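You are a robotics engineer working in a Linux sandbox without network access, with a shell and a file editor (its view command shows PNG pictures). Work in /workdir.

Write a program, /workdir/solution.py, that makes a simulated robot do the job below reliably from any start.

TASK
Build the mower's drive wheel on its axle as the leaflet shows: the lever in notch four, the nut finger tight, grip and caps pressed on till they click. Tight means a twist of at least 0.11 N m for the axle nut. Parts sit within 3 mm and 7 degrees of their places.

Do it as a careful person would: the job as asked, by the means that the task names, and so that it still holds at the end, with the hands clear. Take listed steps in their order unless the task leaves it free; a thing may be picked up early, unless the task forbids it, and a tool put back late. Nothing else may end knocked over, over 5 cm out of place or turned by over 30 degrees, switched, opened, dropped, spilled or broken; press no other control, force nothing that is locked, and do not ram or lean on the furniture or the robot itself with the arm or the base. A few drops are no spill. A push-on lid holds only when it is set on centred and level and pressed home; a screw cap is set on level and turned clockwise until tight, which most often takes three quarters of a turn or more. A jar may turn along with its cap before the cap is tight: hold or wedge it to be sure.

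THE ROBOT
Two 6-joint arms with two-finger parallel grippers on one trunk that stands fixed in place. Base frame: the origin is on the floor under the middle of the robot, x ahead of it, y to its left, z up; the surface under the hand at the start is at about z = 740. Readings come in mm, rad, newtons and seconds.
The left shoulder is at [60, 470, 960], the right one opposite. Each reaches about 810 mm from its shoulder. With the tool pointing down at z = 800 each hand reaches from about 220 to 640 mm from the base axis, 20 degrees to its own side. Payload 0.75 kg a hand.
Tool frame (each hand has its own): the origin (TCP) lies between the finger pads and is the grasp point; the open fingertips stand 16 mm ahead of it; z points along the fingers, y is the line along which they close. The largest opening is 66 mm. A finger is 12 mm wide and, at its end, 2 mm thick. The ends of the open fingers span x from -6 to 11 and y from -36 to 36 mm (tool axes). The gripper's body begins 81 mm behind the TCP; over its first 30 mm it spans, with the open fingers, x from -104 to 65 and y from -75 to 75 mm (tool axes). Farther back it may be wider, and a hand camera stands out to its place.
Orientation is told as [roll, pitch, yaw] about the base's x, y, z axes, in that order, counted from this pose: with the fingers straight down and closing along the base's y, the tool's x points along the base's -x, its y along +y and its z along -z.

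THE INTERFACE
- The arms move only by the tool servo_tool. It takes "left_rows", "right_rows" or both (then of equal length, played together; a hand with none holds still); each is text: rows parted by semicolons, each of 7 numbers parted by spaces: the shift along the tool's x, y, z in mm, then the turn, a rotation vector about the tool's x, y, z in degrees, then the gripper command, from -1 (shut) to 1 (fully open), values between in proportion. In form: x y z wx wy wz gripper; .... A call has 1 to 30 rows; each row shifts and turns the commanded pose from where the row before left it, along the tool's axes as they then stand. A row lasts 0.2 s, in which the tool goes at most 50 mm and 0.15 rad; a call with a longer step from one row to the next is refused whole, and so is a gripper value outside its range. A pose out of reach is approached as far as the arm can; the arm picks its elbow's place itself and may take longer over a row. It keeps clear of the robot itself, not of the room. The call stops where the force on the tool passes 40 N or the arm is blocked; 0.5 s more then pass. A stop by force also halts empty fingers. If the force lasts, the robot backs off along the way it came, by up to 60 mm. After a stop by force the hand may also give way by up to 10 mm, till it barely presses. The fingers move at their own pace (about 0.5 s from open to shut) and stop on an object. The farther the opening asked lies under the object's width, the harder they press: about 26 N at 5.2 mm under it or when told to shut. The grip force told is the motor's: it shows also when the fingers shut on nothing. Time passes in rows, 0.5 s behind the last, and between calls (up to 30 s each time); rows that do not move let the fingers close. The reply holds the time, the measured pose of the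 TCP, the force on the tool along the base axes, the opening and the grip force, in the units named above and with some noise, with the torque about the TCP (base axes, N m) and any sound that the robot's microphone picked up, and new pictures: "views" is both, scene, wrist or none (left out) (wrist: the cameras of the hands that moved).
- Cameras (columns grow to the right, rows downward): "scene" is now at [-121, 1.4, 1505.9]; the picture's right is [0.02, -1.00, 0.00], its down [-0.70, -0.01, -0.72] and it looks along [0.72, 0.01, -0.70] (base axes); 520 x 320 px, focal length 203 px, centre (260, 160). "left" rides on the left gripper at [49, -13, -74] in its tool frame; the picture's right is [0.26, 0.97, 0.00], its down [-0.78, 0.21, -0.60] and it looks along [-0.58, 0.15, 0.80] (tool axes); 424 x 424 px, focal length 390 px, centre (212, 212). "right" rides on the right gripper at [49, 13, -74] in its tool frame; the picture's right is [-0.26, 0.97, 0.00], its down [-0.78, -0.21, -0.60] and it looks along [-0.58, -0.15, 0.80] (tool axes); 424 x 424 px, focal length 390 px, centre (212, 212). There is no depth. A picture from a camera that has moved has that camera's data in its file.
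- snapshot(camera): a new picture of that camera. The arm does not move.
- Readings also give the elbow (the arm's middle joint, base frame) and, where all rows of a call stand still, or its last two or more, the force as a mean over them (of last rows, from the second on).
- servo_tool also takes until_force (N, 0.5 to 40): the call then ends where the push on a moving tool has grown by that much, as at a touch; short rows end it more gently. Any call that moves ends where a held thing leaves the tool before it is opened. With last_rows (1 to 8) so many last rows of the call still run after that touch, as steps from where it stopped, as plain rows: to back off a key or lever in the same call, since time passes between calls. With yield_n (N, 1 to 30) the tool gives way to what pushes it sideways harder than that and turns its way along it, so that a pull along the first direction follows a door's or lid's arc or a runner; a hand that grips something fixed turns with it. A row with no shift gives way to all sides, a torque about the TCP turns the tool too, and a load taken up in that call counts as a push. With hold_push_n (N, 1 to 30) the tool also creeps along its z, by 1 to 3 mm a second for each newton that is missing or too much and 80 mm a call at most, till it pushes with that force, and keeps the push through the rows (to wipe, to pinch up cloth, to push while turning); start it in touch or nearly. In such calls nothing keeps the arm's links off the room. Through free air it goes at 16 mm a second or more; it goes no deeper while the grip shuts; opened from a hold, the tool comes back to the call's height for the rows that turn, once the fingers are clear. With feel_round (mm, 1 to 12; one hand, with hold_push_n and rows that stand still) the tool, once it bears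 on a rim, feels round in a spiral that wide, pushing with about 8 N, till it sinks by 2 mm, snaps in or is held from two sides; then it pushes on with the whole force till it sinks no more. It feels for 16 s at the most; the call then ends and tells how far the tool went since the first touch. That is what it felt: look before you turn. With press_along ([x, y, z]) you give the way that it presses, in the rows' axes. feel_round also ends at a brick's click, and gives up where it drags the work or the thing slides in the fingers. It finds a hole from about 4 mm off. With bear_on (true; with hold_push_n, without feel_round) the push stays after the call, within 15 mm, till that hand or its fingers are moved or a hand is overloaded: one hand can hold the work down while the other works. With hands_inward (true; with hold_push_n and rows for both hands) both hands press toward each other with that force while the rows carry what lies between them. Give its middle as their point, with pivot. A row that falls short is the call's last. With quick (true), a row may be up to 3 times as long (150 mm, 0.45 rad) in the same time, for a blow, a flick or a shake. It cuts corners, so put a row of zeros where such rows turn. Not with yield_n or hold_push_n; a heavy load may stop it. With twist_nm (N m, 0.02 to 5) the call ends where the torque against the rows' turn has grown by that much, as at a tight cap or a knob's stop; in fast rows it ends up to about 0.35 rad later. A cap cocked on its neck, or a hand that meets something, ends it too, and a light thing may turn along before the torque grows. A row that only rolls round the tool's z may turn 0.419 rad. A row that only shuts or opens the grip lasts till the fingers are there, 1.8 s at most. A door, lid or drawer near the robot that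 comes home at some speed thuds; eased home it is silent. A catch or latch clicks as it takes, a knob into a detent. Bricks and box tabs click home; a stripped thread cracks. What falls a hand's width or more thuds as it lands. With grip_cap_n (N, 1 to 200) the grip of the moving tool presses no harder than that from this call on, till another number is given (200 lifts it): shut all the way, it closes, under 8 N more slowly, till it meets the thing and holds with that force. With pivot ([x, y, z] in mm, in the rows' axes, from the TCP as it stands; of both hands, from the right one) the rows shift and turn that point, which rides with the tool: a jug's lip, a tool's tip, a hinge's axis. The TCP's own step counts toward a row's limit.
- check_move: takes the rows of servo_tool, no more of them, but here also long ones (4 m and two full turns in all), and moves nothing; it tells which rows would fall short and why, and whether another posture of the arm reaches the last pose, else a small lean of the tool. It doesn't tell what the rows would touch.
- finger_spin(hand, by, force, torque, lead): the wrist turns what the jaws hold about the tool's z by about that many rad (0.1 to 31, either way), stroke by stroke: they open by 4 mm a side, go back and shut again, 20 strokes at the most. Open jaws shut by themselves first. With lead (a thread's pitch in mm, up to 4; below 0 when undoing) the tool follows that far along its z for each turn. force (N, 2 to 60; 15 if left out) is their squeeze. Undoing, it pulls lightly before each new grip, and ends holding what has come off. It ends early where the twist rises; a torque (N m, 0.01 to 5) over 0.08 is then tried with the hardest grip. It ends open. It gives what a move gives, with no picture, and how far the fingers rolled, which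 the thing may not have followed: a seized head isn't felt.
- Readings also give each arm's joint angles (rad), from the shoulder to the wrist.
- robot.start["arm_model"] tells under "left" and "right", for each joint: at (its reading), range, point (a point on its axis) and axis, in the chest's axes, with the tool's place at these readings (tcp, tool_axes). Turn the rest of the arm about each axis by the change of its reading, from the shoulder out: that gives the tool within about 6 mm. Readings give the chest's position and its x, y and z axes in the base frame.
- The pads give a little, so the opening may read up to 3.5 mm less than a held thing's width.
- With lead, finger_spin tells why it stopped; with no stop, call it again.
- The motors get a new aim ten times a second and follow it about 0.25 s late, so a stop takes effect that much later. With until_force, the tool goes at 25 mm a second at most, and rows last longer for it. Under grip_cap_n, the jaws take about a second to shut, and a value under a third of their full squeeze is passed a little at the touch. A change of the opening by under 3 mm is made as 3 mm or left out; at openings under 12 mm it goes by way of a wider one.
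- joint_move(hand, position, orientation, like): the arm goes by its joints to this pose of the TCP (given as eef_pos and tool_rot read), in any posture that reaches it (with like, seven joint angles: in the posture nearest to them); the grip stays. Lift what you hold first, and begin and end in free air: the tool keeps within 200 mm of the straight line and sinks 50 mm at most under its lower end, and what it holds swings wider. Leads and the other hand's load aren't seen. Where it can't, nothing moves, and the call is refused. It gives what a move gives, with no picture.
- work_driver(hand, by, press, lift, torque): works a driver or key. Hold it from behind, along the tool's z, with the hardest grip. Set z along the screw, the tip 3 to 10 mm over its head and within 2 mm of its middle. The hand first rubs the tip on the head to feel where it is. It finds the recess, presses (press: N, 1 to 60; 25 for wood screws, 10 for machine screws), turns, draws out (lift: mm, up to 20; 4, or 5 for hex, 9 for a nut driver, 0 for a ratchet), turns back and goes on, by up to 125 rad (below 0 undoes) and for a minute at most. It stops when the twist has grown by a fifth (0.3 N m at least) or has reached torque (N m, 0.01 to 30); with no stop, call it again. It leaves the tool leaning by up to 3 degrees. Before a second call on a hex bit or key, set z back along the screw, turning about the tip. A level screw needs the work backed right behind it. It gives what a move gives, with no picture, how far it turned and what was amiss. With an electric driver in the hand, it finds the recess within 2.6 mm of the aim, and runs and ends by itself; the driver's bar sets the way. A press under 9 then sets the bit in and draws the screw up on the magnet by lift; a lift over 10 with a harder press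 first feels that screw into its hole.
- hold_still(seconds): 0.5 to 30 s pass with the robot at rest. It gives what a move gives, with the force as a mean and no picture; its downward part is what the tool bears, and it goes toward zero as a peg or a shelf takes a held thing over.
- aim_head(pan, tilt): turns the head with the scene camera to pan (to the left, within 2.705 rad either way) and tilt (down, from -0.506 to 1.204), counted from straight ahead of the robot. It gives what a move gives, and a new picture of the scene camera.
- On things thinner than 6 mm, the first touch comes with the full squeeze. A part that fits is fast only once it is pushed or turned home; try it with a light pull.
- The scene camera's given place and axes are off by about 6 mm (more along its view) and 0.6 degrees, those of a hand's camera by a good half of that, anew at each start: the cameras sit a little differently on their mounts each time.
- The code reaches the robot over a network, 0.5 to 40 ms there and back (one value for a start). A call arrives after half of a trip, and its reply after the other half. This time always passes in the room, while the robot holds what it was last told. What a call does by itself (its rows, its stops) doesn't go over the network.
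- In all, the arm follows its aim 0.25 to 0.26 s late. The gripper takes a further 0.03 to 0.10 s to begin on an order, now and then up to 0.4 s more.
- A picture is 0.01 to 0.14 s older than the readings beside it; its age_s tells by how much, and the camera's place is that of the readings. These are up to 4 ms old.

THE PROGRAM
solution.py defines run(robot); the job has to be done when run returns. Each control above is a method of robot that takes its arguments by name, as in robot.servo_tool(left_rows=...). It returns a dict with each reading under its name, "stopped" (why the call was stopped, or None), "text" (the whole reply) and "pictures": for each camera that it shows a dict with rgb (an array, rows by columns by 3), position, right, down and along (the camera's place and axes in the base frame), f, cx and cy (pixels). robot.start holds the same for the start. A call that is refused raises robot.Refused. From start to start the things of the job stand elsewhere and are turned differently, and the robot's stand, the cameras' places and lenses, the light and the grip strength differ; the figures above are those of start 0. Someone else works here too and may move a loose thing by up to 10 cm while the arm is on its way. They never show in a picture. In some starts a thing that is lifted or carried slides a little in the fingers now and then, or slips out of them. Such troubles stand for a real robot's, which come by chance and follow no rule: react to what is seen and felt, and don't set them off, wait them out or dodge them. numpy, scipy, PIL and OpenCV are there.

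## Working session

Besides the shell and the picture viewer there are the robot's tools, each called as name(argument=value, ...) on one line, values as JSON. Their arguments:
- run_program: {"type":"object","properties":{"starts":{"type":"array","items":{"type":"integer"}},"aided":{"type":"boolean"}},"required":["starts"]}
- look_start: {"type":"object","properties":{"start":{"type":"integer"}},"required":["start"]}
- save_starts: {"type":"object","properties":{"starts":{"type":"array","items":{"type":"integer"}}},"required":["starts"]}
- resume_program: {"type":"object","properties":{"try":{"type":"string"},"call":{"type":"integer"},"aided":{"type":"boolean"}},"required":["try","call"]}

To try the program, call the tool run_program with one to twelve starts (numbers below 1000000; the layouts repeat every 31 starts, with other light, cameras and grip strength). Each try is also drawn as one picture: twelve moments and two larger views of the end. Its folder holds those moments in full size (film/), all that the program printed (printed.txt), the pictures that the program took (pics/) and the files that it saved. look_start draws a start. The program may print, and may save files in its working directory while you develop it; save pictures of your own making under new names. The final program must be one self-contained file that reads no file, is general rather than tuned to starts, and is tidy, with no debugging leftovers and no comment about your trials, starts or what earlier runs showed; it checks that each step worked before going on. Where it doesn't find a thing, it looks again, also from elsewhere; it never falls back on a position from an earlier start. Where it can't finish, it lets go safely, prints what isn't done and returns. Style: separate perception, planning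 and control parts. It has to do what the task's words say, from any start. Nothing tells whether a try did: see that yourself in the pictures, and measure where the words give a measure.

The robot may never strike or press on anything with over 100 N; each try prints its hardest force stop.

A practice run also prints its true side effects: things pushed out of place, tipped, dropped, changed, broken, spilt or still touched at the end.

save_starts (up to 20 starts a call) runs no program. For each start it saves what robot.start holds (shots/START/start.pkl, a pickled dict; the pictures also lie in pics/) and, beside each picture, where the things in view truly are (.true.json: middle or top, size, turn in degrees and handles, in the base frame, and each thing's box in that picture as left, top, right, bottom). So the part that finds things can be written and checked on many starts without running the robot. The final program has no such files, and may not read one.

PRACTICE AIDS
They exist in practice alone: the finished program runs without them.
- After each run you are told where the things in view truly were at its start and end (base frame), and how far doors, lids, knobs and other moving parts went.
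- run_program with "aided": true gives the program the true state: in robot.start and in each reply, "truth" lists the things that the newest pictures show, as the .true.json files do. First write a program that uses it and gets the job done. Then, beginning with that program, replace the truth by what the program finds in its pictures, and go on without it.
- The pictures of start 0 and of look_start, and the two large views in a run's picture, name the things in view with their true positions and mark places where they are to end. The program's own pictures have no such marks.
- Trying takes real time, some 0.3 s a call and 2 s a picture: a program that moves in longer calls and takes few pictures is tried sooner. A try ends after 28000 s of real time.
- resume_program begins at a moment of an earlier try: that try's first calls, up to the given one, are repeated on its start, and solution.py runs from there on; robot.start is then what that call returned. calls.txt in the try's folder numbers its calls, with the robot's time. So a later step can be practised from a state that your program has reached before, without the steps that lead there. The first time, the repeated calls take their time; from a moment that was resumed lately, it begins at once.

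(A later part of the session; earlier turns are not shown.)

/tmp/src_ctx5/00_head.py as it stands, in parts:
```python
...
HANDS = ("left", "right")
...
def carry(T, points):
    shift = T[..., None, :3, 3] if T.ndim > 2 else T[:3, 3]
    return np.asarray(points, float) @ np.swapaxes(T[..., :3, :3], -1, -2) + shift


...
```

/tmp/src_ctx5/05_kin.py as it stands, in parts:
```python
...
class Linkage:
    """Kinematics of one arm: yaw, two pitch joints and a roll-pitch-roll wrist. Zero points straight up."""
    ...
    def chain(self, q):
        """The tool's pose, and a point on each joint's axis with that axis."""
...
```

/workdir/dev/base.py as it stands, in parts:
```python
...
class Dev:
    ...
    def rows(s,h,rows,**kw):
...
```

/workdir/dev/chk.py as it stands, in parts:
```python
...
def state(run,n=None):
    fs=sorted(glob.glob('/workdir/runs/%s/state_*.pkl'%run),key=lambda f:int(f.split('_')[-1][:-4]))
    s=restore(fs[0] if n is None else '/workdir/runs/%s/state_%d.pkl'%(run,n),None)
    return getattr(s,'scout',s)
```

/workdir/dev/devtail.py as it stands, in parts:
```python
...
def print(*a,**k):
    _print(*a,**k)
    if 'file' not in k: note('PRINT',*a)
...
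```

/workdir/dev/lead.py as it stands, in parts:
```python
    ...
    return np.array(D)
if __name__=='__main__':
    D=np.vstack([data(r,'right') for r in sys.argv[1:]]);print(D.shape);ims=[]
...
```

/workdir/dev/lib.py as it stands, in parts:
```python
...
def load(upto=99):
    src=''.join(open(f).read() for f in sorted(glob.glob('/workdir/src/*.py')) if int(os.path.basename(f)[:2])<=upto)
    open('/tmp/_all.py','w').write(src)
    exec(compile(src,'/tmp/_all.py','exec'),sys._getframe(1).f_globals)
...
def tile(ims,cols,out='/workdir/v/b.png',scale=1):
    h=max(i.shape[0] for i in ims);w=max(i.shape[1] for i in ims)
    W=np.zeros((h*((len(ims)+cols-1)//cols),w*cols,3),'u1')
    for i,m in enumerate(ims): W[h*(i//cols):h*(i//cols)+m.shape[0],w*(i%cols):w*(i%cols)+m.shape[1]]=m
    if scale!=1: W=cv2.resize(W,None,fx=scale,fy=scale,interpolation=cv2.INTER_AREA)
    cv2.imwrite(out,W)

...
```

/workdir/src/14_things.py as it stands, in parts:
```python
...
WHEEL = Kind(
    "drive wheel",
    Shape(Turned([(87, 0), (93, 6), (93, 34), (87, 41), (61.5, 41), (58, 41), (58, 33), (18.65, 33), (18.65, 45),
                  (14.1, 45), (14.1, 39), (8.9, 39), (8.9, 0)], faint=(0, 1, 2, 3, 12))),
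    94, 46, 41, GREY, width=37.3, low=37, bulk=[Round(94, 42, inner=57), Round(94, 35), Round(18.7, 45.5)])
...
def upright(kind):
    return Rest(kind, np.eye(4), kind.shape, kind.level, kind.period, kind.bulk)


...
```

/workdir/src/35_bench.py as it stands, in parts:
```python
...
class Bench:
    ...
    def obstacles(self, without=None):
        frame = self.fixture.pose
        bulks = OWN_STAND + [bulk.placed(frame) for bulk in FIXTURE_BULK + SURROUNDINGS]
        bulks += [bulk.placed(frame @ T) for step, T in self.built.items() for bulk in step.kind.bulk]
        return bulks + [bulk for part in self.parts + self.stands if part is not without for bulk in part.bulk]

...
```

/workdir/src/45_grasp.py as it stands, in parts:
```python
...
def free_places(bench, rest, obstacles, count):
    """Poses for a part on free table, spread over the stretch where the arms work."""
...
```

```bash
cd /workdir && cat > dev/wl.py <<'E'
import pickle,sys,re,numpy as np
sys.path.insert(0,'/workdir/dev')
import lib
g=lib.load() 
globals().update(g if isinstance(g,dict) else vars(g))
np.set_printoptions(precision=3,suppress=True,linewidth=220)
for s in (0,1,5,7,10,17,3,20):
    L=pickle.load(open(f'/workdir/runs/022_start{s}/log.pkl','rb'));M=pickle.load(open(f'/workdir/runs/022_start{s}/moves.pkl','rb'))
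    notes=open(f'/workdir/runs/022_start{s}/notes.txt').read()
    print('==',s)
    for m in re.finditer(r'(\d+) +shut drive',notes):
        n=int(m[1])
        for side,aim,q,way,d,miss,free,k in M:
            if n<k<=n+4:
                lk=Linkage(L[0][2]['arm_model'][side],np.array(L[0][2]['chest position']))
                T,pts,_=lk.chain(q);r=lambda p:np.hypot(*(p-lk.shoulder)[:2])
                print(k,side,'q',q[1:3],'aim-q',(aim-q)[1:5],'way',way[1],'elbow %.0f wrist %.0f hand %.0f tcp %.0f'%(r(pts[2]),r(pts[3]),r(carry(T,(0,0,-110))),r(T[:3,3])),'z %.0f'%T[2,3],L[k][2][side+'_contact_force'])
E
cat dev/lib.py; python3 dev/wl.py
```

```text
import glob,pickle,json,sys,os,time
def load(upto=99):
    src=''.join(open(f).read() for f in sorted(glob.glob('/workdir/src/*.py')) if int(os.path.basename(f)[:2])<=upto)
    open('/tmp/_all.py','w').write(src)
    exec(compile(src,'/tmp/_all.py','exec'),sys._getframe(1).f_globals)
import numpy as np,cv2
np.set_printoptions(precision=2,suppress=True,linewidth=200)
def pic(path):
    c=json.load(open(path[:-4]+'.json'));c['rgb']=cv2.imread(path)[...,::-1].copy();return c
def draw(view,sets,k=2,box=None,gam=0.75):
    im=(255*(view.rgb[...,::-1]/255.)**gam).astype('u1')
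    x0,y0,x1,y1=[int(v) for v in (box if box is not None else (0,0,im.shape[1],im.shape[0]))]
    pad=400;im=cv2.copyMakeBorder(im,pad,pad,pad,pad,cv2.BORDER_CONSTANT)
    im=cv2.resize(im[y0+pad:y1+pad,x0+pad:x1+pad],None,fx=k,fy=k,interpolation=cv2.INTER_CUBIC)
    cols=[(255,255,0),(255,0,255),(0,255,0),(0,128,255)]
    for i,P in enumerate(sets):
        if len(P)==0: continue
        for u,v in (view.project(P)-[x0,y0])*k:
            if 0<=u<im.shape[1]-1 and 0<=v<im.shape[0]-1:
                im[int(v-.5):int(v-.5)+2,int(u-.5):int(u-.5)+2]=cols[i%4]
    return im
def tile(ims,cols,out='/workdir/v/b.png',scale=1):
    h=max(i.shape[0] for i in ims);w=max(i.shape[1] for i in ims)
    W=np.zeros((h*((len(ims)+cols-1)//cols),w*cols,3),'u1')
    for i,m in enumerate(ims): W[h*(i//cols):h*(i//cols)+m.shape[0],w*(i%cols):w*(i%cols)+m.shape[1]]=m
    if scale!=1: W=cv2.resize(W,None,fx=scale,fy=scale,interpolation=cv2.INTER_AREA)
    cv2.imwrite(out,W)

def scatter(sets,title='',w=500,h=420):
    im=np.full((h,w,3),255,'u1');P=np.vstack(sets);lo,hi=P.min(0),P.max(0);lo,hi=lo-(hi-lo)*.05,hi+(hi-lo)*.05
    f=lambda p:(int((p[0]-lo[0])/(hi[0]-lo[0])*w),int(h-(p[1]-lo[1])/(hi[1]-lo[1])*h))
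    for k in (0,1):
        st=10**np.floor(np.log10((hi[k]-lo[k])/3));st*=5 if (hi[k]-lo[k])/st>20 else 2 if (hi[k]-lo[k])/st>10 else 1
        for v in np.arange(np.ceil(lo[k]/st),hi[k]/st)*st:
            a,b=lo.copy(),hi.copy();a[k]=b[k]=v;cv2.line(im,f(a),f(b),(120,)*3 if abs(v)<1e-9 else (220,)*3,1);x,y=f(a);cv2.putText(im,'%g'%round(v,6),(x+2,y-3),0,.4,(0,0,0),1)
    for S,c in zip(sets,[(200,0,0),(0,0,220),(0,150,0),(0,150,200),(150,0,150)]*3):
        for p in S: cv2.circle(im,f(p),2,c,-1)
    cv2.putText(im,title,(40,18),0,.6,(0,0,0),1);return imTraceback (most recent call last):
  File "/workdir/dev/wl.py", line 5, in <module>
    globals().update(g if isinstance(g,dict) else vars(g))
                                                  ~~~~^^^
TypeError: vars() argument must have __dict__ attribute
```

```bash
cd /workdir && sed -i 's/^g=lib.load() $/lib.load()/; /^globals().update/d' dev/wl.py && python3 dev/wl.py
```

```text
== 0
458 left q [0.922 1.004] aim-q [-0.06  -0.003  0.    -0.005] way -1.0 elbow 275 wrist 556 hand 535 tcp 508 z 796 [-1.4, 0.2, -6.9]
459 left q [0.888 0.988] aim-q [-0.06  -0.016  0.001  0.014] way -1.0 elbow 270 wrist 556 hand 534 tcp 507 z 819 [1.9, -0.5, -6.0]
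461 left q [0.78  0.921] aim-q [-0.013 -0.015 -0.005  0.006] way 1.0 elbow 253 wrist 551 hand 567 tcp 588 z 899 [-0.3, 1.2, -2.4]
== 1
430 left q [0.829 1.192] aim-q [-0.056 -0.005 -0.001 -0.001] way -1.0 elbow 261 wrist 531 hand 507 tcp 477 z 796 [2.6, -2.1, -6.2]
431 left q [0.8  1.17] aim-q [-0.063 -0.007 -0.    -0.002] way -1.0 elbow 257 wrist 533 hand 507 tcp 476 z 819 [0.6, -0.7, -6.1]
433 left q [0.772 0.943] aim-q [-0.015 -0.008 -0.006 -0.004] way 1.0 elbow 252 wrist 549 hand 564 tcp 584 z 898 [1.3, -1.3, -1.7]
== 5
508 left q [0.983 0.965] aim-q [-0.062 -0.004 -0.005  0.006] way -1.0 elbow 283 wrist 562 hand 559 tcp 560 z 792 [5.3, -3.2, -6.8]
509 left q [0.952 0.955] aim-q [-0.067 -0.006 -0.01  -0.   ] way -1.0 elbow 279 wrist 562 hand 558 tcp 557 z 812 [1.7, -0.2, -6.5]
511 left q [0.838 0.875] aim-q [-0.024  0.016  0.007 -0.016] way 1.0 elbow 263 wrist 560 hand 603 tcp 657 z 902 [0.4, -0.1, -2.0]
== 7
521 left q [0.978 0.922] aim-q [-0.061 -0.008 -0.005  0.003] way -1.0 elbow 282 wrist 566 hand 561 tcp 558 z 798 [1.2, -0.6, -5.2]
522 left q [0.948 0.913] aim-q [-0.067 -0.016 -0.004  0.008] way -1.0 elbow 278 wrist 566 hand 559 tcp 554 z 817 [-0.2, -0.4, -5.9]
524 left q [0.953 0.621] aim-q [-0.076  0.005  0.007 -0.009] way -1.0 elbow 279 wrist 579 hand 610 tcp 648 z 897 [6.1, -7.1, -3.0]
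== 10
426 left q [1.037 0.984] aim-q [-0.054 -0.005  0.002  0.008] way -1.0 elbow 289 wrist 559 hand 533 tcp 510 z 784 [4.9, -3.9, -6.0]
427 left q [0.996 1.003] aim-q [-0.061 -0.01   0.005  0.005] way -1.0 elbow 284 wrist 557 hand 530 tcp 504 z 802 [1.8, -2.1, -6.7]
468 right q [0.822 1.05 ] aim-q [-0.064 -0.003  0.002 -0.004] way -1.0 elbow 260 wrist 547 hand 555 tcp 565 z 833 [4.0, 3.3, -6.4]
469 right q [0.881 0.952] aim-q [-0.011 -0.018 -0.006  0.008] way 1.0 elbow 269 wrist 559 hand 562 tcp 567 z 830 [-5.6, -4.5, -3.6]
== 17
603 left q [0.948 1.039] aim-q [-0.056 -0.008  0.001  0.011] way -1.0 elbow 278 wrist 553 hand 550 tcp 551 z 794 [8.2, -1.0, -0.6]
604 left q [0.909 1.034] aim-q [-0.057 -0.028 -0.004  0.013] way -1.0 elbow 273 wrist 553 hand 548 tcp 549 z 817 [-0.8, 0.3, -6.6]
606 left q [0.834 0.885] aim-q [-0.013 -0.013  0.005  0.001] way 1.0 elbow 262 wrist 559 hand 599 tcp 648 z 898 [1.5, -1.4, -2.2]
== 3
444 left q [0.876 1.127] aim-q [-0.061 -0.019 -0.002 -0.001] way -1.0 elbow 269 wrist 541 hand 562 tcp 590 z 799 [-0.3, 0.4, -6.8]
445 left q [0.842 1.111] aim-q [-0.065 -0.022 -0.     0.007] way -1.0 elbow 263 wrist 542 hand 561 tcp 588 z 821 [0.5, -1.3, -6.6]
467 right q [1.082 0.817] aim-q [-0.061 -0.004  0.    -0.002] way -1.0 elbow 293 wrist 577 hand 625 tcp 684 z 787 [6.1, 7.5, -3.5]
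468 right q [1.072 0.812] aim-q [-0.094 -0.004 -0.003 -0.008] way -1.0 elbow 292 wrist 577 hand 621 tcp 676 z 789 [2.5, 1.7, -7.9]
== 20
398 left q [0.932 1.023] aim-q [-0.057 -0.016 -0.002  0.014] way -1.0 elbow 276 wrist 555 hand 578 tcp 607 z 796 [4.7, -3.2, -5.6]
399 left q [0.9   1.015] aim-q [-0.063 -0.018 -0.003  0.003] way -1.0 elbow 272 wrist 554 hand 575 tcp 603 z 814 [-0.3, 0.3, -7.1]
420 right q [1.113 0.758] aim-q [-0.082  0.027 -0.008 -0.021] way -1.0 elbow 295 wrist 582 hand 629 tcp 687 z 785 [0.4, 0.2, -5.7]
421 right q [1.108 0.725] aim-q [-0.114  0.035 -0.004 -0.026] way -1.0 elbow 295 wrist 585 hand 630 tcp 686 z 795 [6.7, 8.5, -7.4]
```

```bash
cd /workdir && cat dev/chk.py dev/t4.py; ls runs/022_start3/ runs/022_start20 | head -70; ls shots | head -50
```

```text
import sys;sys.path.insert(0,'/workdir/dev')
from lib import *
load();os.chdir('/tmp');exec(open('/workdir/dev/devtail.py').read())
def state(run,n=None):
    fs=sorted(glob.glob('/workdir/runs/%s/state_*.pkl'%run),key=lambda f:int(f.split('_')[-1][:-4]))
    s=restore(fs[0] if n is None else '/workdir/runs/%s/state_%d.pkl'%(run,n),None)
    return getattr(s,'scout',s)
exec(open('/workdir/dev/chk.py').read())
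for d in sorted(glob.glob('/workdir/runs/%s_start*'%sys.argv[1])):
    run=d.split('/')[-1];sc=state(run);b=sc.bench;lk=[a.linkage for a in sc.rig.arms.values()];out=[];t0=time.time()
    for p in b.parts: p.failed_grasps=[]
    for i,step in enumerate(STEPS):
        coming=[k.placed(b.fixture.pose@b.seat(step)) for k in step.kind.bulk]
        for p in list(b.parts):
            if p.kind is not step.kind and in_the_way(lk,b,p,coming):
                m=next_move(lk,b,p,next(l for l in STEPS if l.kind is p.kind and l not in b.built),coming);out.append('[%s %s]'%(p.kind.name,m and round(m.cost)))
                if m: b.remove(p,True);b.parts.append(Part(m.rest,m.target@inverse(m.rest.frame)))
        parts=[p for p in b.parts if p.kind is step.kind];txt=''
        for k in range(4):
            plans=[(p,next_move(lk,b,p,step)) for p in parts];plans=[x for x in plans if x[1]]
            if not plans: txt+='NONE';p=parts[0];break
            p,m=min(plans,key=lambda x:x[1].cost)
            txt+='%s%d'%(m.side[0],abs(np.degrees(math.asin(m.grasp[2,0]))))+('' if k else '(%.0f)'%m.cost if m.cost>2 else '')
            if m.rest is None: break
            b.remove(p,True);T=m.target@inverse(m.rest.frame);p=Part(m.rest,T);b.parts.append(p);parts=[p];txt+='>'
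        b.remove(p,True);b.built[step]=b.seat(step);out.append(txt)
    print(run[4:],' '.join(out),'%.0fs'%(time.time()-t0),flush=True)
runs/022_start20:
calls.txt
film
film.png
keep
log.pkl
moves.pkl
notes.txt
pics
printed.txt
pushes.pkl
show
solution.py
state_124.pkl
state_150.pkl
state_190.pkl
state_242.pkl
state_271.pkl
state_324.pkl
state_355.pkl
state_386.pkl
state_40.pkl
state_74.pkl

runs/022_start3/:
calls.txt
film
film.png
keep
log.pkl
moves.pkl
notes.txt
pics
printed.txt
pushes.pkl
show
solution.py
state_122.pkl
state_153.pkl
state_208.pkl
state_259.pkl
state_296.pkl
state_336.pkl
state_34.pkl
state_386.pkl
state_434.pkl
state_71.pkl
0
1
10
11
12
13
14
15
16
17
18
19
2
20
3
4
5
6
7
8
9
```

```bash
cd /workdir && cat > dev/map.py <<'E'
exec(open('/workdir/dev/chk.py').read())
def draw_map(sc,extra=()):
    b=sc.bench;im=np.full((620,1100,3),255,'u1')
    f=lambda p:(int(550-p[1]*.9),int(620-(p[0]-130)*.9))
    for c,t in zip(b.cells,b.is_table): cv2.circle(im,f(c),3,(170,220,170) if t else (200,200,255),-1)
    for o in b.obstacles():
        if isinstance(o,Round): cv2.circle(im,f(o.at),int(o.radius*.9),(0,0,0),1)
        else: cv2.polylines(im,[np.array([f(p) for p in o.corners])],True,(0,0,0),1)
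    for p in b.parts: cv2.putText(im,p.kind.name,f(p.middle),0,.45,(200,0,0),1)
    for y in (470,-470):
        for r in (600,660): cv2.circle(im,f((60,y)),int(r*.9),(0,150,255),1)
    for e in extra: cv2.circle(im,f(e),4,(0,0,255),-1)
    return im
if __name__=='__main__':
    ims=[]
    for a in sys.argv[1:]:
        run,n=a.split(':');sc=state(run,int(n));b=sc.bench
        w=next(p for p in b.parts if p.kind is WHEEL)
        ims.append(draw_map(sc,[T[:3,3] for T in free_places(b,upright(WHEEL),b.obstacles(w),24)]))
    tile(ims,1,scale=.9)
E
python3 dev/map.py 022_start3:434 022_start20:386
```

```text
(no output)
```

View /workdir/v/b.png

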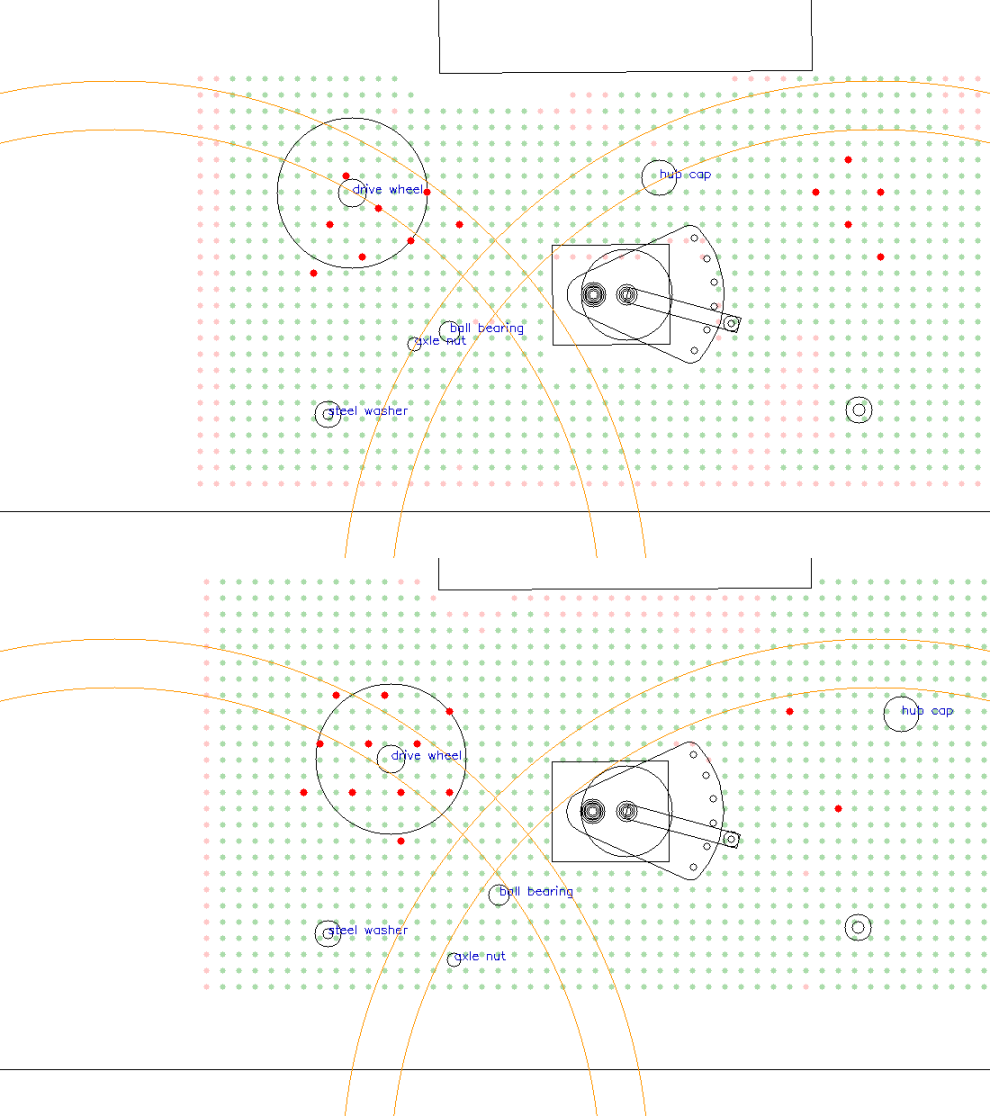

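```bash
cd /workdir && cat > dev/grav.py <<'E'
import pickle,sys,re,numpy as np
sys.path.insert(0,'/workdir/dev')
import lib
lib.load()
np.set_printoptions(precision=4,suppress=True,linewidth=220)
allr=[]
for s in (0,1,3,5,6,7,9,10,17,20):
    L=pickle.load(open(f'/workdir/runs/022_start{s}/log.pkl','rb'));M=pickle.load(open(f'/workdir/runs/022_start{s}/moves.pkl','rb'))
    for sd in HANDS:
        lk=Linkage(L[0][2]['arm_model'][sd],np.array(L[0][2]['chest position']));rows=[]
        for side,aim,q,way,d,miss,free,k in M:
            if side!=sd or not free or abs(d[1])<0.02 or 36<L[k][2][side+'_gripper_width']<39: continue
            T,pts,_=lk.chain(q);u=np.array([np.cos(q[0]),np.sin(q[0]),0]);r=lambda p:(p-lk.shoulder)@u
            rows.append([way[1],r(pts[2]),r(pts[3]),r(T[:3,3]),(q-aim)[1]*1000])
        R=np.array(rows);allr+=rows;out=[]
        for w in (-1,1):
            A=R[R[:,0]==w];c=np.linalg.lstsq(np.c_[A[:,1:4],np.ones(len(A))],A[:,4],rcond=None)[0]
            out.append('%d: n=%d at far %.1f'%(w,len(A),c@[285,570,600,1]))
        print(s,sd,out)
R=np.array(allr)
for w in (-1,1):
    A=R[R[:,0]==w];X=np.c_[A[:,1:4],np.ones(len(A))];c=np.linalg.lstsq(X,A[:,4],rcond=None)[0];print(w,len(A),c,np.std(X@c-A[:,4]))
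    if w==-1:
        for nm,p in (('3 fail',(292,577,676)),('3 last',(291,590,651)),('20 last',(295,592,668)),('7',(279,579,648)),('20 ok',(272,554,603)),('5 top',(263,560,657))): print(nm,c@[*p,1],c@[*p,1]+4.3*(p[2]+10)/245*1.5)
        print(np.sort(A[:,4])[-10:],np.sort(X@c)[-10:])
E
python3 dev/grav.py
```

```text
0 left ['-1: n=70 at far 58.0', '1: n=41 at far 9.9']
0 right ['-1: n=39 at far 56.5', '1: n=47 at far 10.8']
1 left ['-1: n=66 at far 55.5', '1: n=42 at far 10.3']
1 right ['-1: n=33 at far 54.5', '1: n=41 at far 9.5']
3 left ['-1: n=11 at far 54.7', '1: n=10 at far -2.5']
3 right ['-1: n=36 at far 48.6', '1: n=49 at far 7.7']
5 left ['-1: n=20 at far 54.0', '1: n=27 at far 13.0']
5 right ['-1: n=58 at far 54.2', '1: n=65 at far 8.1']
6 left ['-1: n=52 at far 53.8', '1: n=47 at far 12.6']
6 right ['-1: n=133 at far 61.4', '1: n=138 at far 17.3']
7 left ['-1: n=35 at far 52.0', '1: n=39 at far 9.6']
7 right ['-1: n=38 at far 54.0', '1: n=62 at far 12.4']
9 left ['-1: n=9 at far 47.3', '1: n=11 at far 4.9']
9 right ['-1: n=37 at far 52.5', '1: n=44 at far 5.3']
10 left ['-1: n=22 at far 55.8', '1: n=27 at far 8.7']
10 right ['-1: n=57 at far 54.9', '1: n=72 at far 8.7']
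17 left ['-1: n=66 at far 43.9', '1: n=72 at far 7.4']
17 right ['-1: n=33 at far 56.4', '1: n=48 at far 8.0']
20 left ['-1: n=14 at far 50.4', '1: n=16 at far 7.3']
20 right ['-1: n=40 at far 58.7', '1: n=46 at far 15.1']
-1 869 [ 0.0259  0.0749 -0.0125 11.4408] 7.4753587828045065
3 fail 53.78370714730382 71.84370714730382
3 last 55.042794989419896 72.44463172411378
20 last 55.08429497239664 72.93368272749868
7 53.945387884389405 71.26824502724655
20 ok 52.45329258936381 68.59145585466993
5 top 51.995641298921825 69.55543721728917
[70.9712 71.4809 72.3216 72.7938 74.036  76.6114 80.8059 84.9025 86.2444 89.9204] [55.7039 55.7418 55.7972 56.0982 56.1213 56.234  56.2528 56.2643 56.5933 56.7763]
1 944 [ -0.0328   0.0957  -0.0449 -10.8118] 17.14528544784059
```

```bash
cd /workdir && ./nt 022_start9 | awk '/CHECKPOINT dust/{p=1} p' | head -75
```

```text
 131 CHECKPOINT dust shield
 131 dust shield right cost 0.2 lean 7.0 via None
 138 lower [1.3 0.7 1.5] 2.6
 139 lower [1.3 0.5 1.3] 1.5
 140 lower [1.3 0.5 0.4] 2.2
 141 shut dust shield 20.4 off [ 0.3 0. -0.3 -0.1 -0. -0.1]
 143 held 0.6 326 20.4 [ 0.4 -0.2 0.8 -0.4 -0.1 1.1]
 145 held 0.64 318 20.4 [-0.2 0.1 0.1 -0. 0.1 1.1]
 153 dipped 95 92.1 [ 1.2 0.3 66.1 -0.2 -0.5 0.1] [1.4 0.7 0.5] 20.4 363.1
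 154 true 91.0 tilt 1 yaw 136.0
 156 dipped 80 77.3 [-0.2 -0.7 51.3 -0.2 0.2 -0.1] [2. 1.6 3.2] 20.4 366.7
 157 true 77.0 tilt 0 yaw 136.0
 159 wiggled 52.3 [ 0.8 0.6 26.3 1.1 -1. 0.7] [-7.2 -8.6 18.9] 20.3 375.6
 160 true 50.0 tilt 3 yaw 140.0
 161 down 52.4 [ 0.6 0.4 26.4 0.5 -0.8 0.2] [ -9.2 -10.2 11.6] 20.3 377.4
 162 true 51.0 tilt 3 yaw 139.0
 163 down 52.4 [ 0.5 0.4 26.3 0.4 -0.4 0.1] [-9.7 -9.8 13.3] 20.3 379.2
 164 true 50.0 tilt 3 yaw 139.0
 168 built dust shield 0.37 533 [ 0.4 -0.4 29.1 1.2 0.8 1.6]
 168 TRUTH [400.0, -115.0, 803.0] yaw 139.0 tilt 3 z 51.0
 169 built dust shield 0.59 440 [ 0.8 0.2 29. 3.5 1.1 -0.1]
 169 TRUTH [400.0, -115.0, 803.0] yaw 139.0 tilt 3 z 51.0
 170 built dust shield 0.52 547 [ 0.7 0.3 29.5 3.6 1.2 1.8]
 170 TRUTH [400.0, -115.0, 803.0] yaw 139.0 tilt 3 z 51.0
 170 PRINT the dust shield stands 29 mm above its seat
 176 lower [-1. 0.5 -0.3] 0.5
 177 shut dust shield 21.3 off [-0.7 0. -0.9 -0. -0.3 -0.1]
 178 held 0.49 267 21.3 [ 0.2 0.6 0.4 -2.8 -0.6 -1.3]
 179 wiggled 56.4 [ 0.2 -0.2 30.4 0.1 -0.1 0.7] [-2.1 -1. 4.9] 21.3 413.7
 180 true 53.0 tilt 3 yaw 141.0
 181 held 0.53 293 21.3 [-0.7 -0.1 -0.4 -0.3 -2.9 -0.8]
 183 wiggled 55.1 [ 1.8 0.3 29.1 1. -0.2 1.1] [ -9. -13.2 34.8] 21.6 422.7
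 184 true 52.0 tilt 3 yaw 139.0
 185 down 55.2 [ 1.7 0.3 29.2 1. -0.2 1. ] [-21.7 -24.4 19.6] 21.6 424.5
 186 true 52.0 tilt 3 yaw 139.0
 187 down 55.4 [ 1.8 0.3 29.3 0.8 -0.3 1. ] [-20.4 -24.3 19.1] 21.6 426.3
 188 true 52.0 tilt 3 yaw 138.0
 192 built dust shield 0.58 510 [ 0.9 -0.2 29.5 3.6 0.4 1.4]
 192 TRUTH [400.0, -115.0, 803.0] yaw 138.0 tilt 3 z 51.0
 193 built dust shield 0.48 543 [ 0.1 -0. 28.8 2.7 0.3 -0.1]
 193 TRUTH [400.0, -115.0, 803.0] yaw 138.0 tilt 3 z 51.0
 194 built dust shield 0.6 446 [ 0.8 0.4 29. 3.4 0.4 0.4]
 194 TRUTH [400.0, -115.0, 803.0] yaw 138.0 tilt 3 z 51.0
 194 PRINT the dust shield stands 29 mm above its seat
 200 lower [-0.1 -0.4 -0.5] 0.8
 201 shut dust shield 20.4 off [-0.6 -0. -1. 0.1 -0.2 -0.1]
 202 held 0.57 243 20.4 [ 0.1 0.2 -0.1 -0.4 -3.4 -2.3]
 203 wiggled 58.8 [ 0.4 -0.2 32.8 -0.1 0.1 0.2] [-1.8 -3. -3.2] 20.4 463.2
 204 true 56.0 tilt 3 yaw 134.0
 205 held 0.62 262 20.4 [-0.3 -0.4 -0.1 0.4 -3.5 -0.6]
 207 wiggled 54.6 [ 1.5 0.3 28.5 0.4 -0.2 0.7] [-16.6 -19.5 25.7] 20.2 472.2
 208 true 50.0 tilt 4 yaw 132.0
 209 down 54.8 [ 1.3 0.2 28.8 0.4 -0.1 0.6] [ 0.8 -2.2 15.9] 20.2 474.0
 210 true 50.0 tilt 4 yaw 132.0
 211 down 54.9 [ 1.3 0.2 28.8 0.3 -0.2 0.5] [ 0.1 -2.5 15.9] 20.2 475.8
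 212 true 50.0 tilt 4 yaw 132.0
 217 built dust shield 0.61 530 [ 0.7 0.9 29.4 3.6 -0.9 -0.7]
 217 TRUTH [400.0, -115.0, 803.0] yaw 132.0 tilt 4 z 50.0
 218 built dust shield 0.55 545 [-0. 0.5 28.5 3.9 0.2 -3.9]
 218 TRUTH [400.0, -115.0, 803.0] yaw 132.0 tilt 4 z 50.0
 220 built dust shield 0.58 521 [ 0.7 0.1 29.3 3.5 -1.1 -1.3]
 220 TRUTH [400.0, -115.0, 803.0] yaw 132.0 tilt 4 z 50.0
 220 PRINT the dust shield stands 29 mm above its seat
 230 lower [ 0.4 -0.5 -0.9] 2.8
 231 shut dust shield 21.3 off [-0.6 -0. -1.4 0.3 -0. -0.1]
 232 held 0.56 255 21.3 [ 0. -0.8 0.4 2.5 -2.7 3.8]
 233 wiggled 58.4 [ 1. 0.2 32.4 -0.1 -0.2 0.1] [-3.7 -4.7 0.1] 21.3 533.0
 234 true 57.0 tilt 1 yaw 134.0
 235 held 0.59 254 21.3 [-0.4 0.1 -0. 0.1 -1.7 -1.1]
 236 STOP the force on the tool passed its limit at 45 N (the readings are from after the stop)
 237 sync [-0.1 -0. 0.4]
 237 PRINT the right arm was stopped: stopped in row 9 (right hand): the force on the tool passed its limit at 45 N (the readings are from after the s
 240 held 0.55 331 21.3 [-0.5 -0. 0. 0.1 -2.8 0.7]
 243 held 0.54 333 20.9 [-0.3 0.5 -0.4 -1.9 0.4 -0.5]
 250 dust shield right cost 0.7 lean 15.0 via None
```

```bash
cd /workdir && for s in 0 1 3 5 9; do grep -h -A1 "built dust" runs/022_start$s/notes.txt | head -2 | cut -c1-120; grep -h "found dust" runs/022_start$s/notes.txt;  done; ls runs/022_start9/show | awk -F_ '$1>130 && $1<171' | tr '\n' ' '; cat dev/sh.py; python3 dev/sh.py 022_start9 131 170 4 400
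```

```text
 171   built dust shield 0.75 435 [ 0.1 -0.   0.1 -0.3  0.1  0. ]
 171    TRUTH [400.0, -15.0, 773.0] yaw -89.0 tilt 0 z 26.0
  36   found dust shield 0.82 [ 548.7 -145.8  742. ] -151
 162   built dust shield 0.77 451 [ 0.9 -0.8 -0.5  0.  -0.4  1.5]
 162    TRUTH [400.0, -15.0, 773.0] yaw -89.0 tilt 0 z 26.0
  30   found dust shield 0.87 [ 398.4 -223.   742. ] -86
 153   built dust shield 0.73 461 [ 0.5  0.2 -0.1  0.1 -0.3  0.1]
 153    TRUTH [450.0, -165.0, 773.0] yaw -90.0 tilt 0 z 26.0
  34   found dust shield 0.85 [ 578.4 -348.7  742. ] -67
 170   built dust shield 0.76 423 [-0.2 -0.1  0.1 -0.2 -0.   0.9]
 170    TRUTH [450.0, -65.0, 773.0] yaw -89.0 tilt 0 z 26.0
  32   found dust shield 0.87 [ 441.5 -288.   742. ] 122
 168   built dust shield 0.37 533 [ 0.4 -0.4 29.1  1.2  0.8  1.6]
 168    TRUTH [400.0, -115.0, 803.0] yaw 139.0 tilt 3 z 51.0
  42   found dust shield 0.74 [ 449.2 -341.5  742. ] 37
0131_021.jpg 0132_022.jpg 0143_023.jpg 0145_024.jpg 0154_025.jpg 0157_026.jpg 0160_027.jpg 0162_028.jpg 0164_029.jpg 0168_030.jpg 0169_031.jpg 0170_032.jpg import cv2,numpy as np,glob,sys
a,b=int(sys.argv[2]),int(sys.argv[3]);c=int(sys.argv[4]) if len(sys.argv)>4 else 4;s=int(sys.argv[5]) if len(sys.argv)>5 else 400
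fs=[f for f in sorted(glob.glob('/workdir/runs/%s/show/*.jpg'%sys.argv[1])) if a<=int(f.split('/')[-1][:4])<=b]
ims=[cv2.resize(cv2.imread(f),(s,s),interpolation=cv2.INTER_AREA) for f in fs]
ims+=[ims[0]*0]*(-len(ims)%c)
cv2.imwrite('/workdir/v/b.png',np.vstack([np.hstack(ims[i:i+c]) for i in range(0,len(ims),c)]))
```

View /workdir/v/b.png

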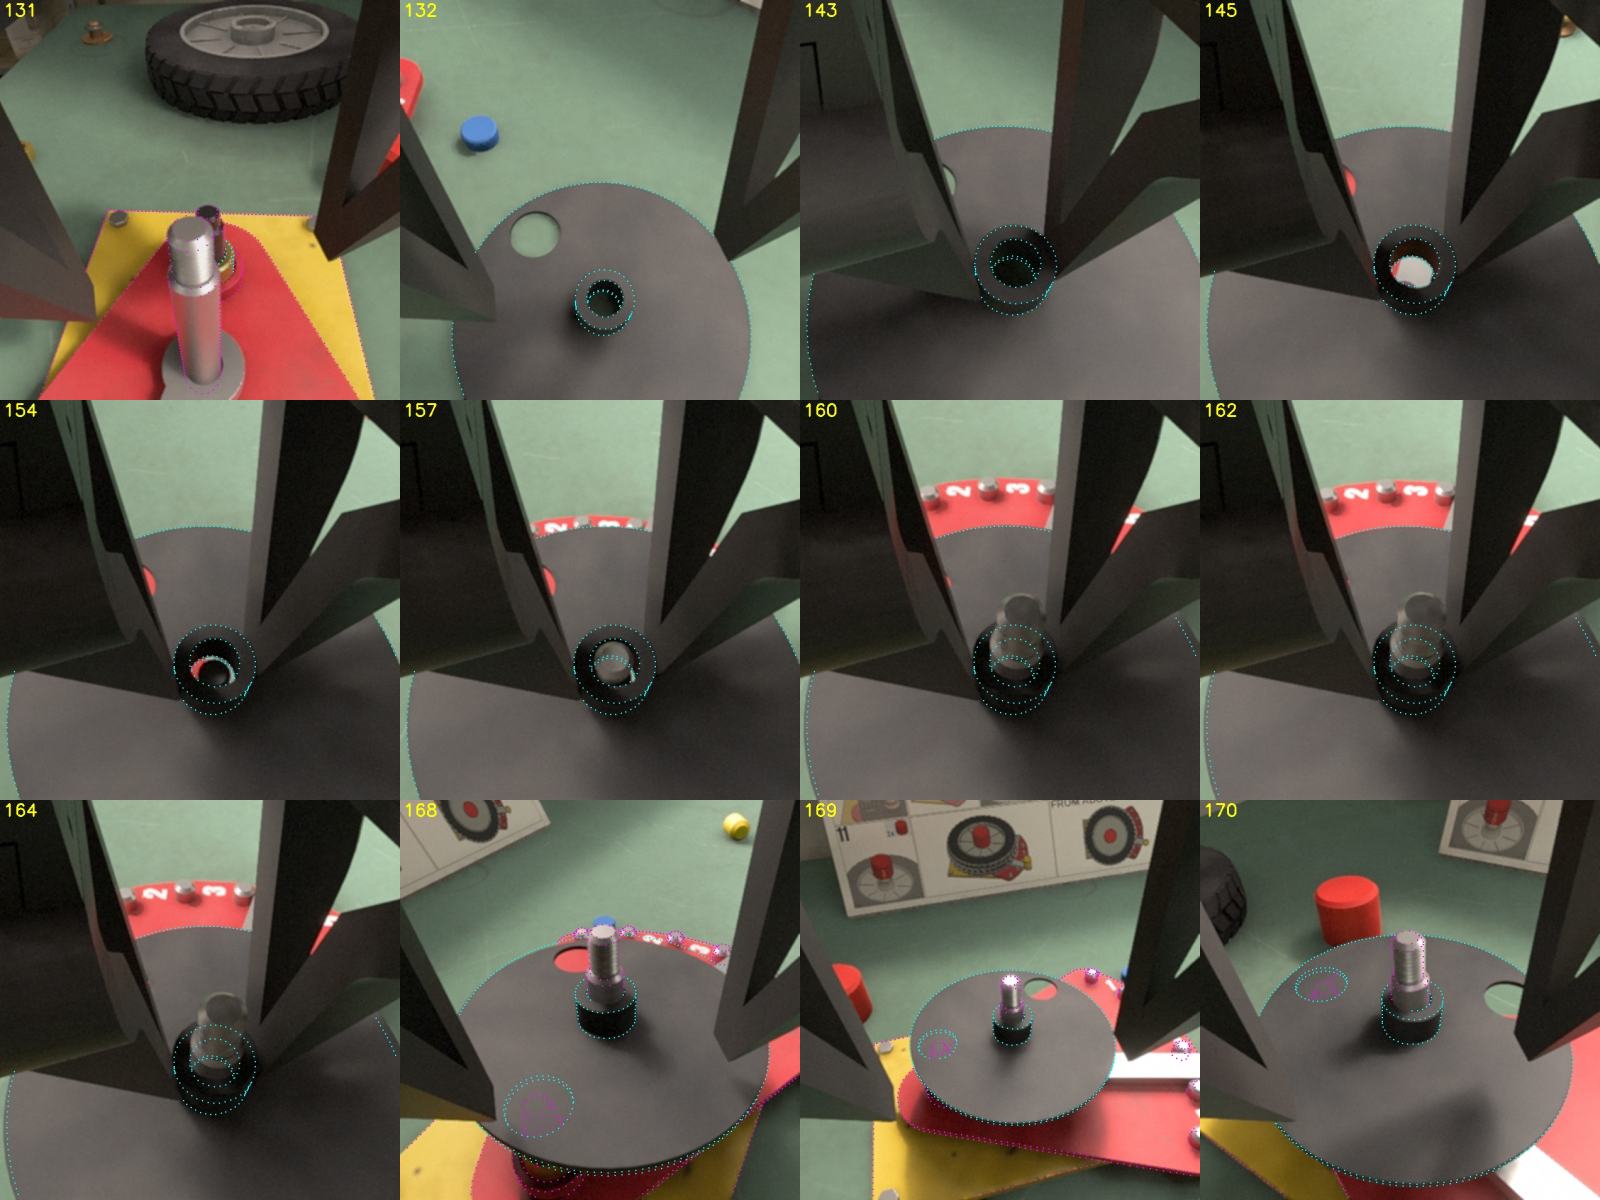

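```bash
cd /workdir && cat src/30_find.py; sed -n 1,200p src/10_solids.py | grep -n "class \|def " 
```

```text
# ====================================================================== perception: finding things

FAINT, DOUBTFUL, SURE = 0.33, 0.45, 0.62


def chroma(rgb):
    """Red and blue against green, which shadows leave nearly unchanged."""
    logs = np.log(rgb.astype(np.float32) + 4)
    return logs[..., (0, 2)] - logs[..., 1:2]


def spot_fixture(view):
    """The fixture's rough pose in a picture of the scene camera, by its red plate; None if it doesn't show."""
    cell, half = 4.0, 36
    x, y = np.meshgrid(np.arange(120, 850, cell), np.arange(-600, 600, cell))
    red = sample(chroma(view.rgb), view.project(np.stack([x, y, np.full_like(x, TABLE + PLATE_TOP)], -1)))[..., 0]
    red = np.clip((red - np.median(red) - 0.1) / 0.25, 0, 1).astype(np.float32)
    foot, best = np.array(FOOT), (0.5, None)
    for angle in np.radians(np.arange(0, 360, 4)):
        plate, below = np.zeros((2, 2 * half + 1, 2 * half + 1), np.uint8)
        for mask, outline in ((plate, PLATE), (below, foot)):
            cv2.fillPoly(mask, [np.round(outline @ turn_z(angle)[:2, :2].T / cell + half).astype(np.int32)], 1)
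        around = cv2.dilate(plate | below, np.ones((7, 7), np.uint8)) - (plate | below)
        score = cv2.filter2D(red, -1, plate / plate.sum() - around / around.sum())
        at = np.unravel_index(np.argmax(score), score.shape)
        if score[at] > best[0]:
            best = score[at], pose([x[at], y[at], TABLE], turn_z(angle))
    return best[1]


def fit_fixture(view, T, reach):
    """The fixture's pose in a hand's picture, where it shows up to `reach` pixels from T."""
    fits = []
    for angle in (0, -0.07, 0.07) if reach > 30 else (0,):
        start = seek(view, FIXTURE, nudged(T, np.r_[0, 0, 0, 0, 0, angle]), reach)
        fits.append(fit_edges(view, FIXTURE, start, weights(10, 10, 10, 0.05, 0.05, 0.05), reaches=(9, 6, 4, 3, 2, 1.5)))
    return max(fits, key=lambda fit: fit.support)


class Overhead:
    """A hand's picture laid flat as if seen from straight above, in cells of 1 mm, to search it for outlines."""

    SPAN, BORDER, UNSEEN = 460, 150, 0.1

    def __init__(self, view):
        self.view, self.levels = view, {}
        self.corner = view.on_level(view.centre, TABLE)[:2] - self.SPAN / 2

    def maps(self, level):
        level = 4 * round(level / 4)
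        if level not in self.levels:
            x, y = np.meshgrid(*(start + np.arange(self.SPAN) for start in self.corner))
            pixels = self.view.project(np.stack([x, y, np.full_like(x, TABLE + level)], -1))
            maps = edge_maps(sample(self.view.tone, pixels))
            maps[:, sample(self.view.openness, pixels) < 5] = self.UNSEEN
            self.levels[level] = np.pad(maps, ((0, 0), (self.BORDER,) * 2, (self.BORDER,) * 2),
                                        constant_values=self.UNSEEN)
        return self.levels[level]

    def places(self, rest, count=2, least=0.22):
        """The poses at which the picture matches the part's outline best."""
        maps, scores, outlines = self.maps(rest.level), [], outlines_of(rest)
        for _, cells, ways in outlines:
            scores.append(sum(maps[way, y:y + self.SPAN:2, x:x + self.SPAN:2]
                              for (x, y), way in zip(cells + self.BORDER, ways)) / len(ways))
        score, turn = np.max(scores, axis=0), np.argmax(scores, axis=0)
        found = []
        while len(found) < count and score.max() > least:
            y, x = np.unravel_index(np.argmax(score), score.shape)
            found.append(pose([*(self.corner + (2 * x, 2 * y)), TABLE], turn_z(outlines[turn[y, x]][0])))
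            cv2.circle(score, (int(x), int(y)), int(rest.kind.radius), 0, -1)
        return found


@cache
def outlines_of(rest):
    """For each of a part's distinct turns: the cells of its outline from above, and their normals' directions."""
    eye = np.array([0.1, 0, 5000])
    points, tangents = rest.shape.edges(np.eye(4), eye, 1.0)
    shown = np.isinf(rest.shape.hit(np.eye(4), points, unit(eye - points)))
    shown &= (abs(points[:, 2] - rest.level) < 4.5) & (abs(tangents[:, 2]) < 0.9)
    thin = np.flatnonzero(shown)[::1 + shown.sum() // 90]
    points, normals = points[thin], np.cross(tangents[thin], UP)
    arc_step = 9.0 if rest.kind.radius > 50 else 3.0
    count = max(1, math.ceil(rest.period * np.linalg.norm(points[:, :2], axis=1).max() / arc_step))
    return [(angle, np.round(points @ turn_z(angle).T)[:, :2].astype(int), direction_bins(normals @ turn_z(angle).T))
            for angle in np.arange(count) * rest.period / count]


def table_tint(view):
    tints = chroma(view.rgb[::4, ::4])[view.openness[::4, ::4] > 3]
    green = tints[(tints[:, 0] < -0.06) & (tints[:, 1] < 0.05)]
    return np.median(green, axis=0) if len(green) > 300 else np.array([-0.35, -0.18])


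def shows_table(view, points):
    """Which points show the table's green, and which of them are in the open at all."""
    pixels = view.project(points)
    tint = chroma(sample(view.rgb, pixels)) - table_tint(view)
    in_open = sample(view.openness, pixels) > 4
    return in_open & (abs(tint) < (0.16, 0.2)).all(-1), in_open


def off_colour(view, kind, T):
    """How far the colour of the pixels that a part would cover is from the part's."""
    pixels = np.clip(view.project(carry(T, kind.shape.edges(T, view.eye, 3.0)[0])), 0, view.size)
    pixels = np.transpose(grid(*np.linspace(pixels.min(0), pixels.max(0), 24).T))
    pixels = pixels[np.isfinite(kind.shape.hit(T, view.eye, view.rays(pixels))) & (sample(view.openness, pixels) > 2)]
    if len(pixels) < 10:
        return 1.0
    tint = chroma(sample(view.rgb, pixels).mean(0)) - table_tint(view)
    least, most = np.reshape(kind.tint, (2, 2)).T
    return norm(tint - np.clip(tint, least, most))


def green_around(view, rest, T):
    """The share of a part's near surroundings that shows the table."""
    points = carry(T, footprint(rest.bulk, 9, 8.0))
    points = points[np.min([bulk.placed(T).gaps(points) for bulk in rest.bulk], axis=0) > 5]
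    green, in_open = shows_table(view, points[view.unhidden(points, [(rest.shape, T)])])
    return (green.sum() + 2) / (in_open.sum() + 2)


@dataclass(eq=False)
class Find:
    """A part as one picture shows it."""
    rest: Rest
    view: HandView
    fit: Fit
    score: float = 0.0

    @property
    def bulk(self):
        return [bulk.placed(self.fit.pose) for bulk in self.rest.bulk]


def examine(view, rest, T, reach=5, bodies=(), least_share=0.7):
    """How well a picture bears out a part lying within `reach` pixels of T."""
    start = seek(view, rest.shape, T, reach, bodies, stride=1)
    start = shifted(T, view.on_level(view.project(start[:3, 3]), T[2, 3]) - T[:3, 3])
    fit = fit_edges(view, rest.shape, start, weights(3, 3, 1, 0.01, 0.01, 0.15), bodies=bodies,
                    reaches=(5, 3, 2, 1.5) if rest.kind.radius > 50 else (2.5, 1.5))
    if fit.support < FAINT:
        return Find(rest, view, fit)
    return Find(rest, view, fit, fit.support - off_colour(view, rest.kind, fit.pose @ rest.frame)
                - 0.5 * max(0, least_share - share_in_sight(view, rest.shape, fit.pose, bodies))
                - 0.5 * max(0, 0.5 - green_around(view, rest, fit.pose)))


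def search(view, rests):
    overhead = Overhead(view)
    finds = [examine(view, rest, T) for rest in rests for T in overhead.places(rest)]
    return [find for find in finds if find.score > DOUBTFUL]


def best_finds(finds, wanted, taken):
    """The best finds of the wanted kinds that keep off each other and off the room already taken."""
    chosen, wanted, taken = [], list(wanted), list(taken)
    for find in sorted(finds, key=lambda find: -find.score - 0.15 * (find.rest.kind.radius > 50)):
        middle = find.fit.pose[:3, 3]
        if find.rest.kind in wanted and all(bulk.gaps(middle) > 4 for bulk in taken):
            chosen.append(find)
            wanted.remove(find.rest.kind)
            taken += find.bulk
    return chosen
7:def line_samples(a, b, spacing):
13:def circle_samples(centre, radius, spacing):
20:class Turned:
26:    def __init__(self, profile, at=(0, 0), faint=()):
31:    def edges(self, eye, spacing):
48:    def hit(self, origin, ray):
67:class Slab:
72:    def __init__(self, outline, low, high, holes=(), underside=True):
85:    def edges(self, eye, spacing):
101:    def hit(self, origin, ray):
111:class Wedge:
114:    def __init__(self, corners, lines=()):
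118:    def edges(self, eye, spacing):
121:    def hit(self, origin, ray):
130:class Placed:
133:    def __init__(self, shape, T):
136:    def edges(self, eye, spacing):
140:    def hit(self, origin, ray):
144:class Shape:
147:    def __init__(self, *solids, frame=np.eye(4)):
150:    def hit(self, T, origin, ray):
156:    def edges(self, T, eye, spacing):
```

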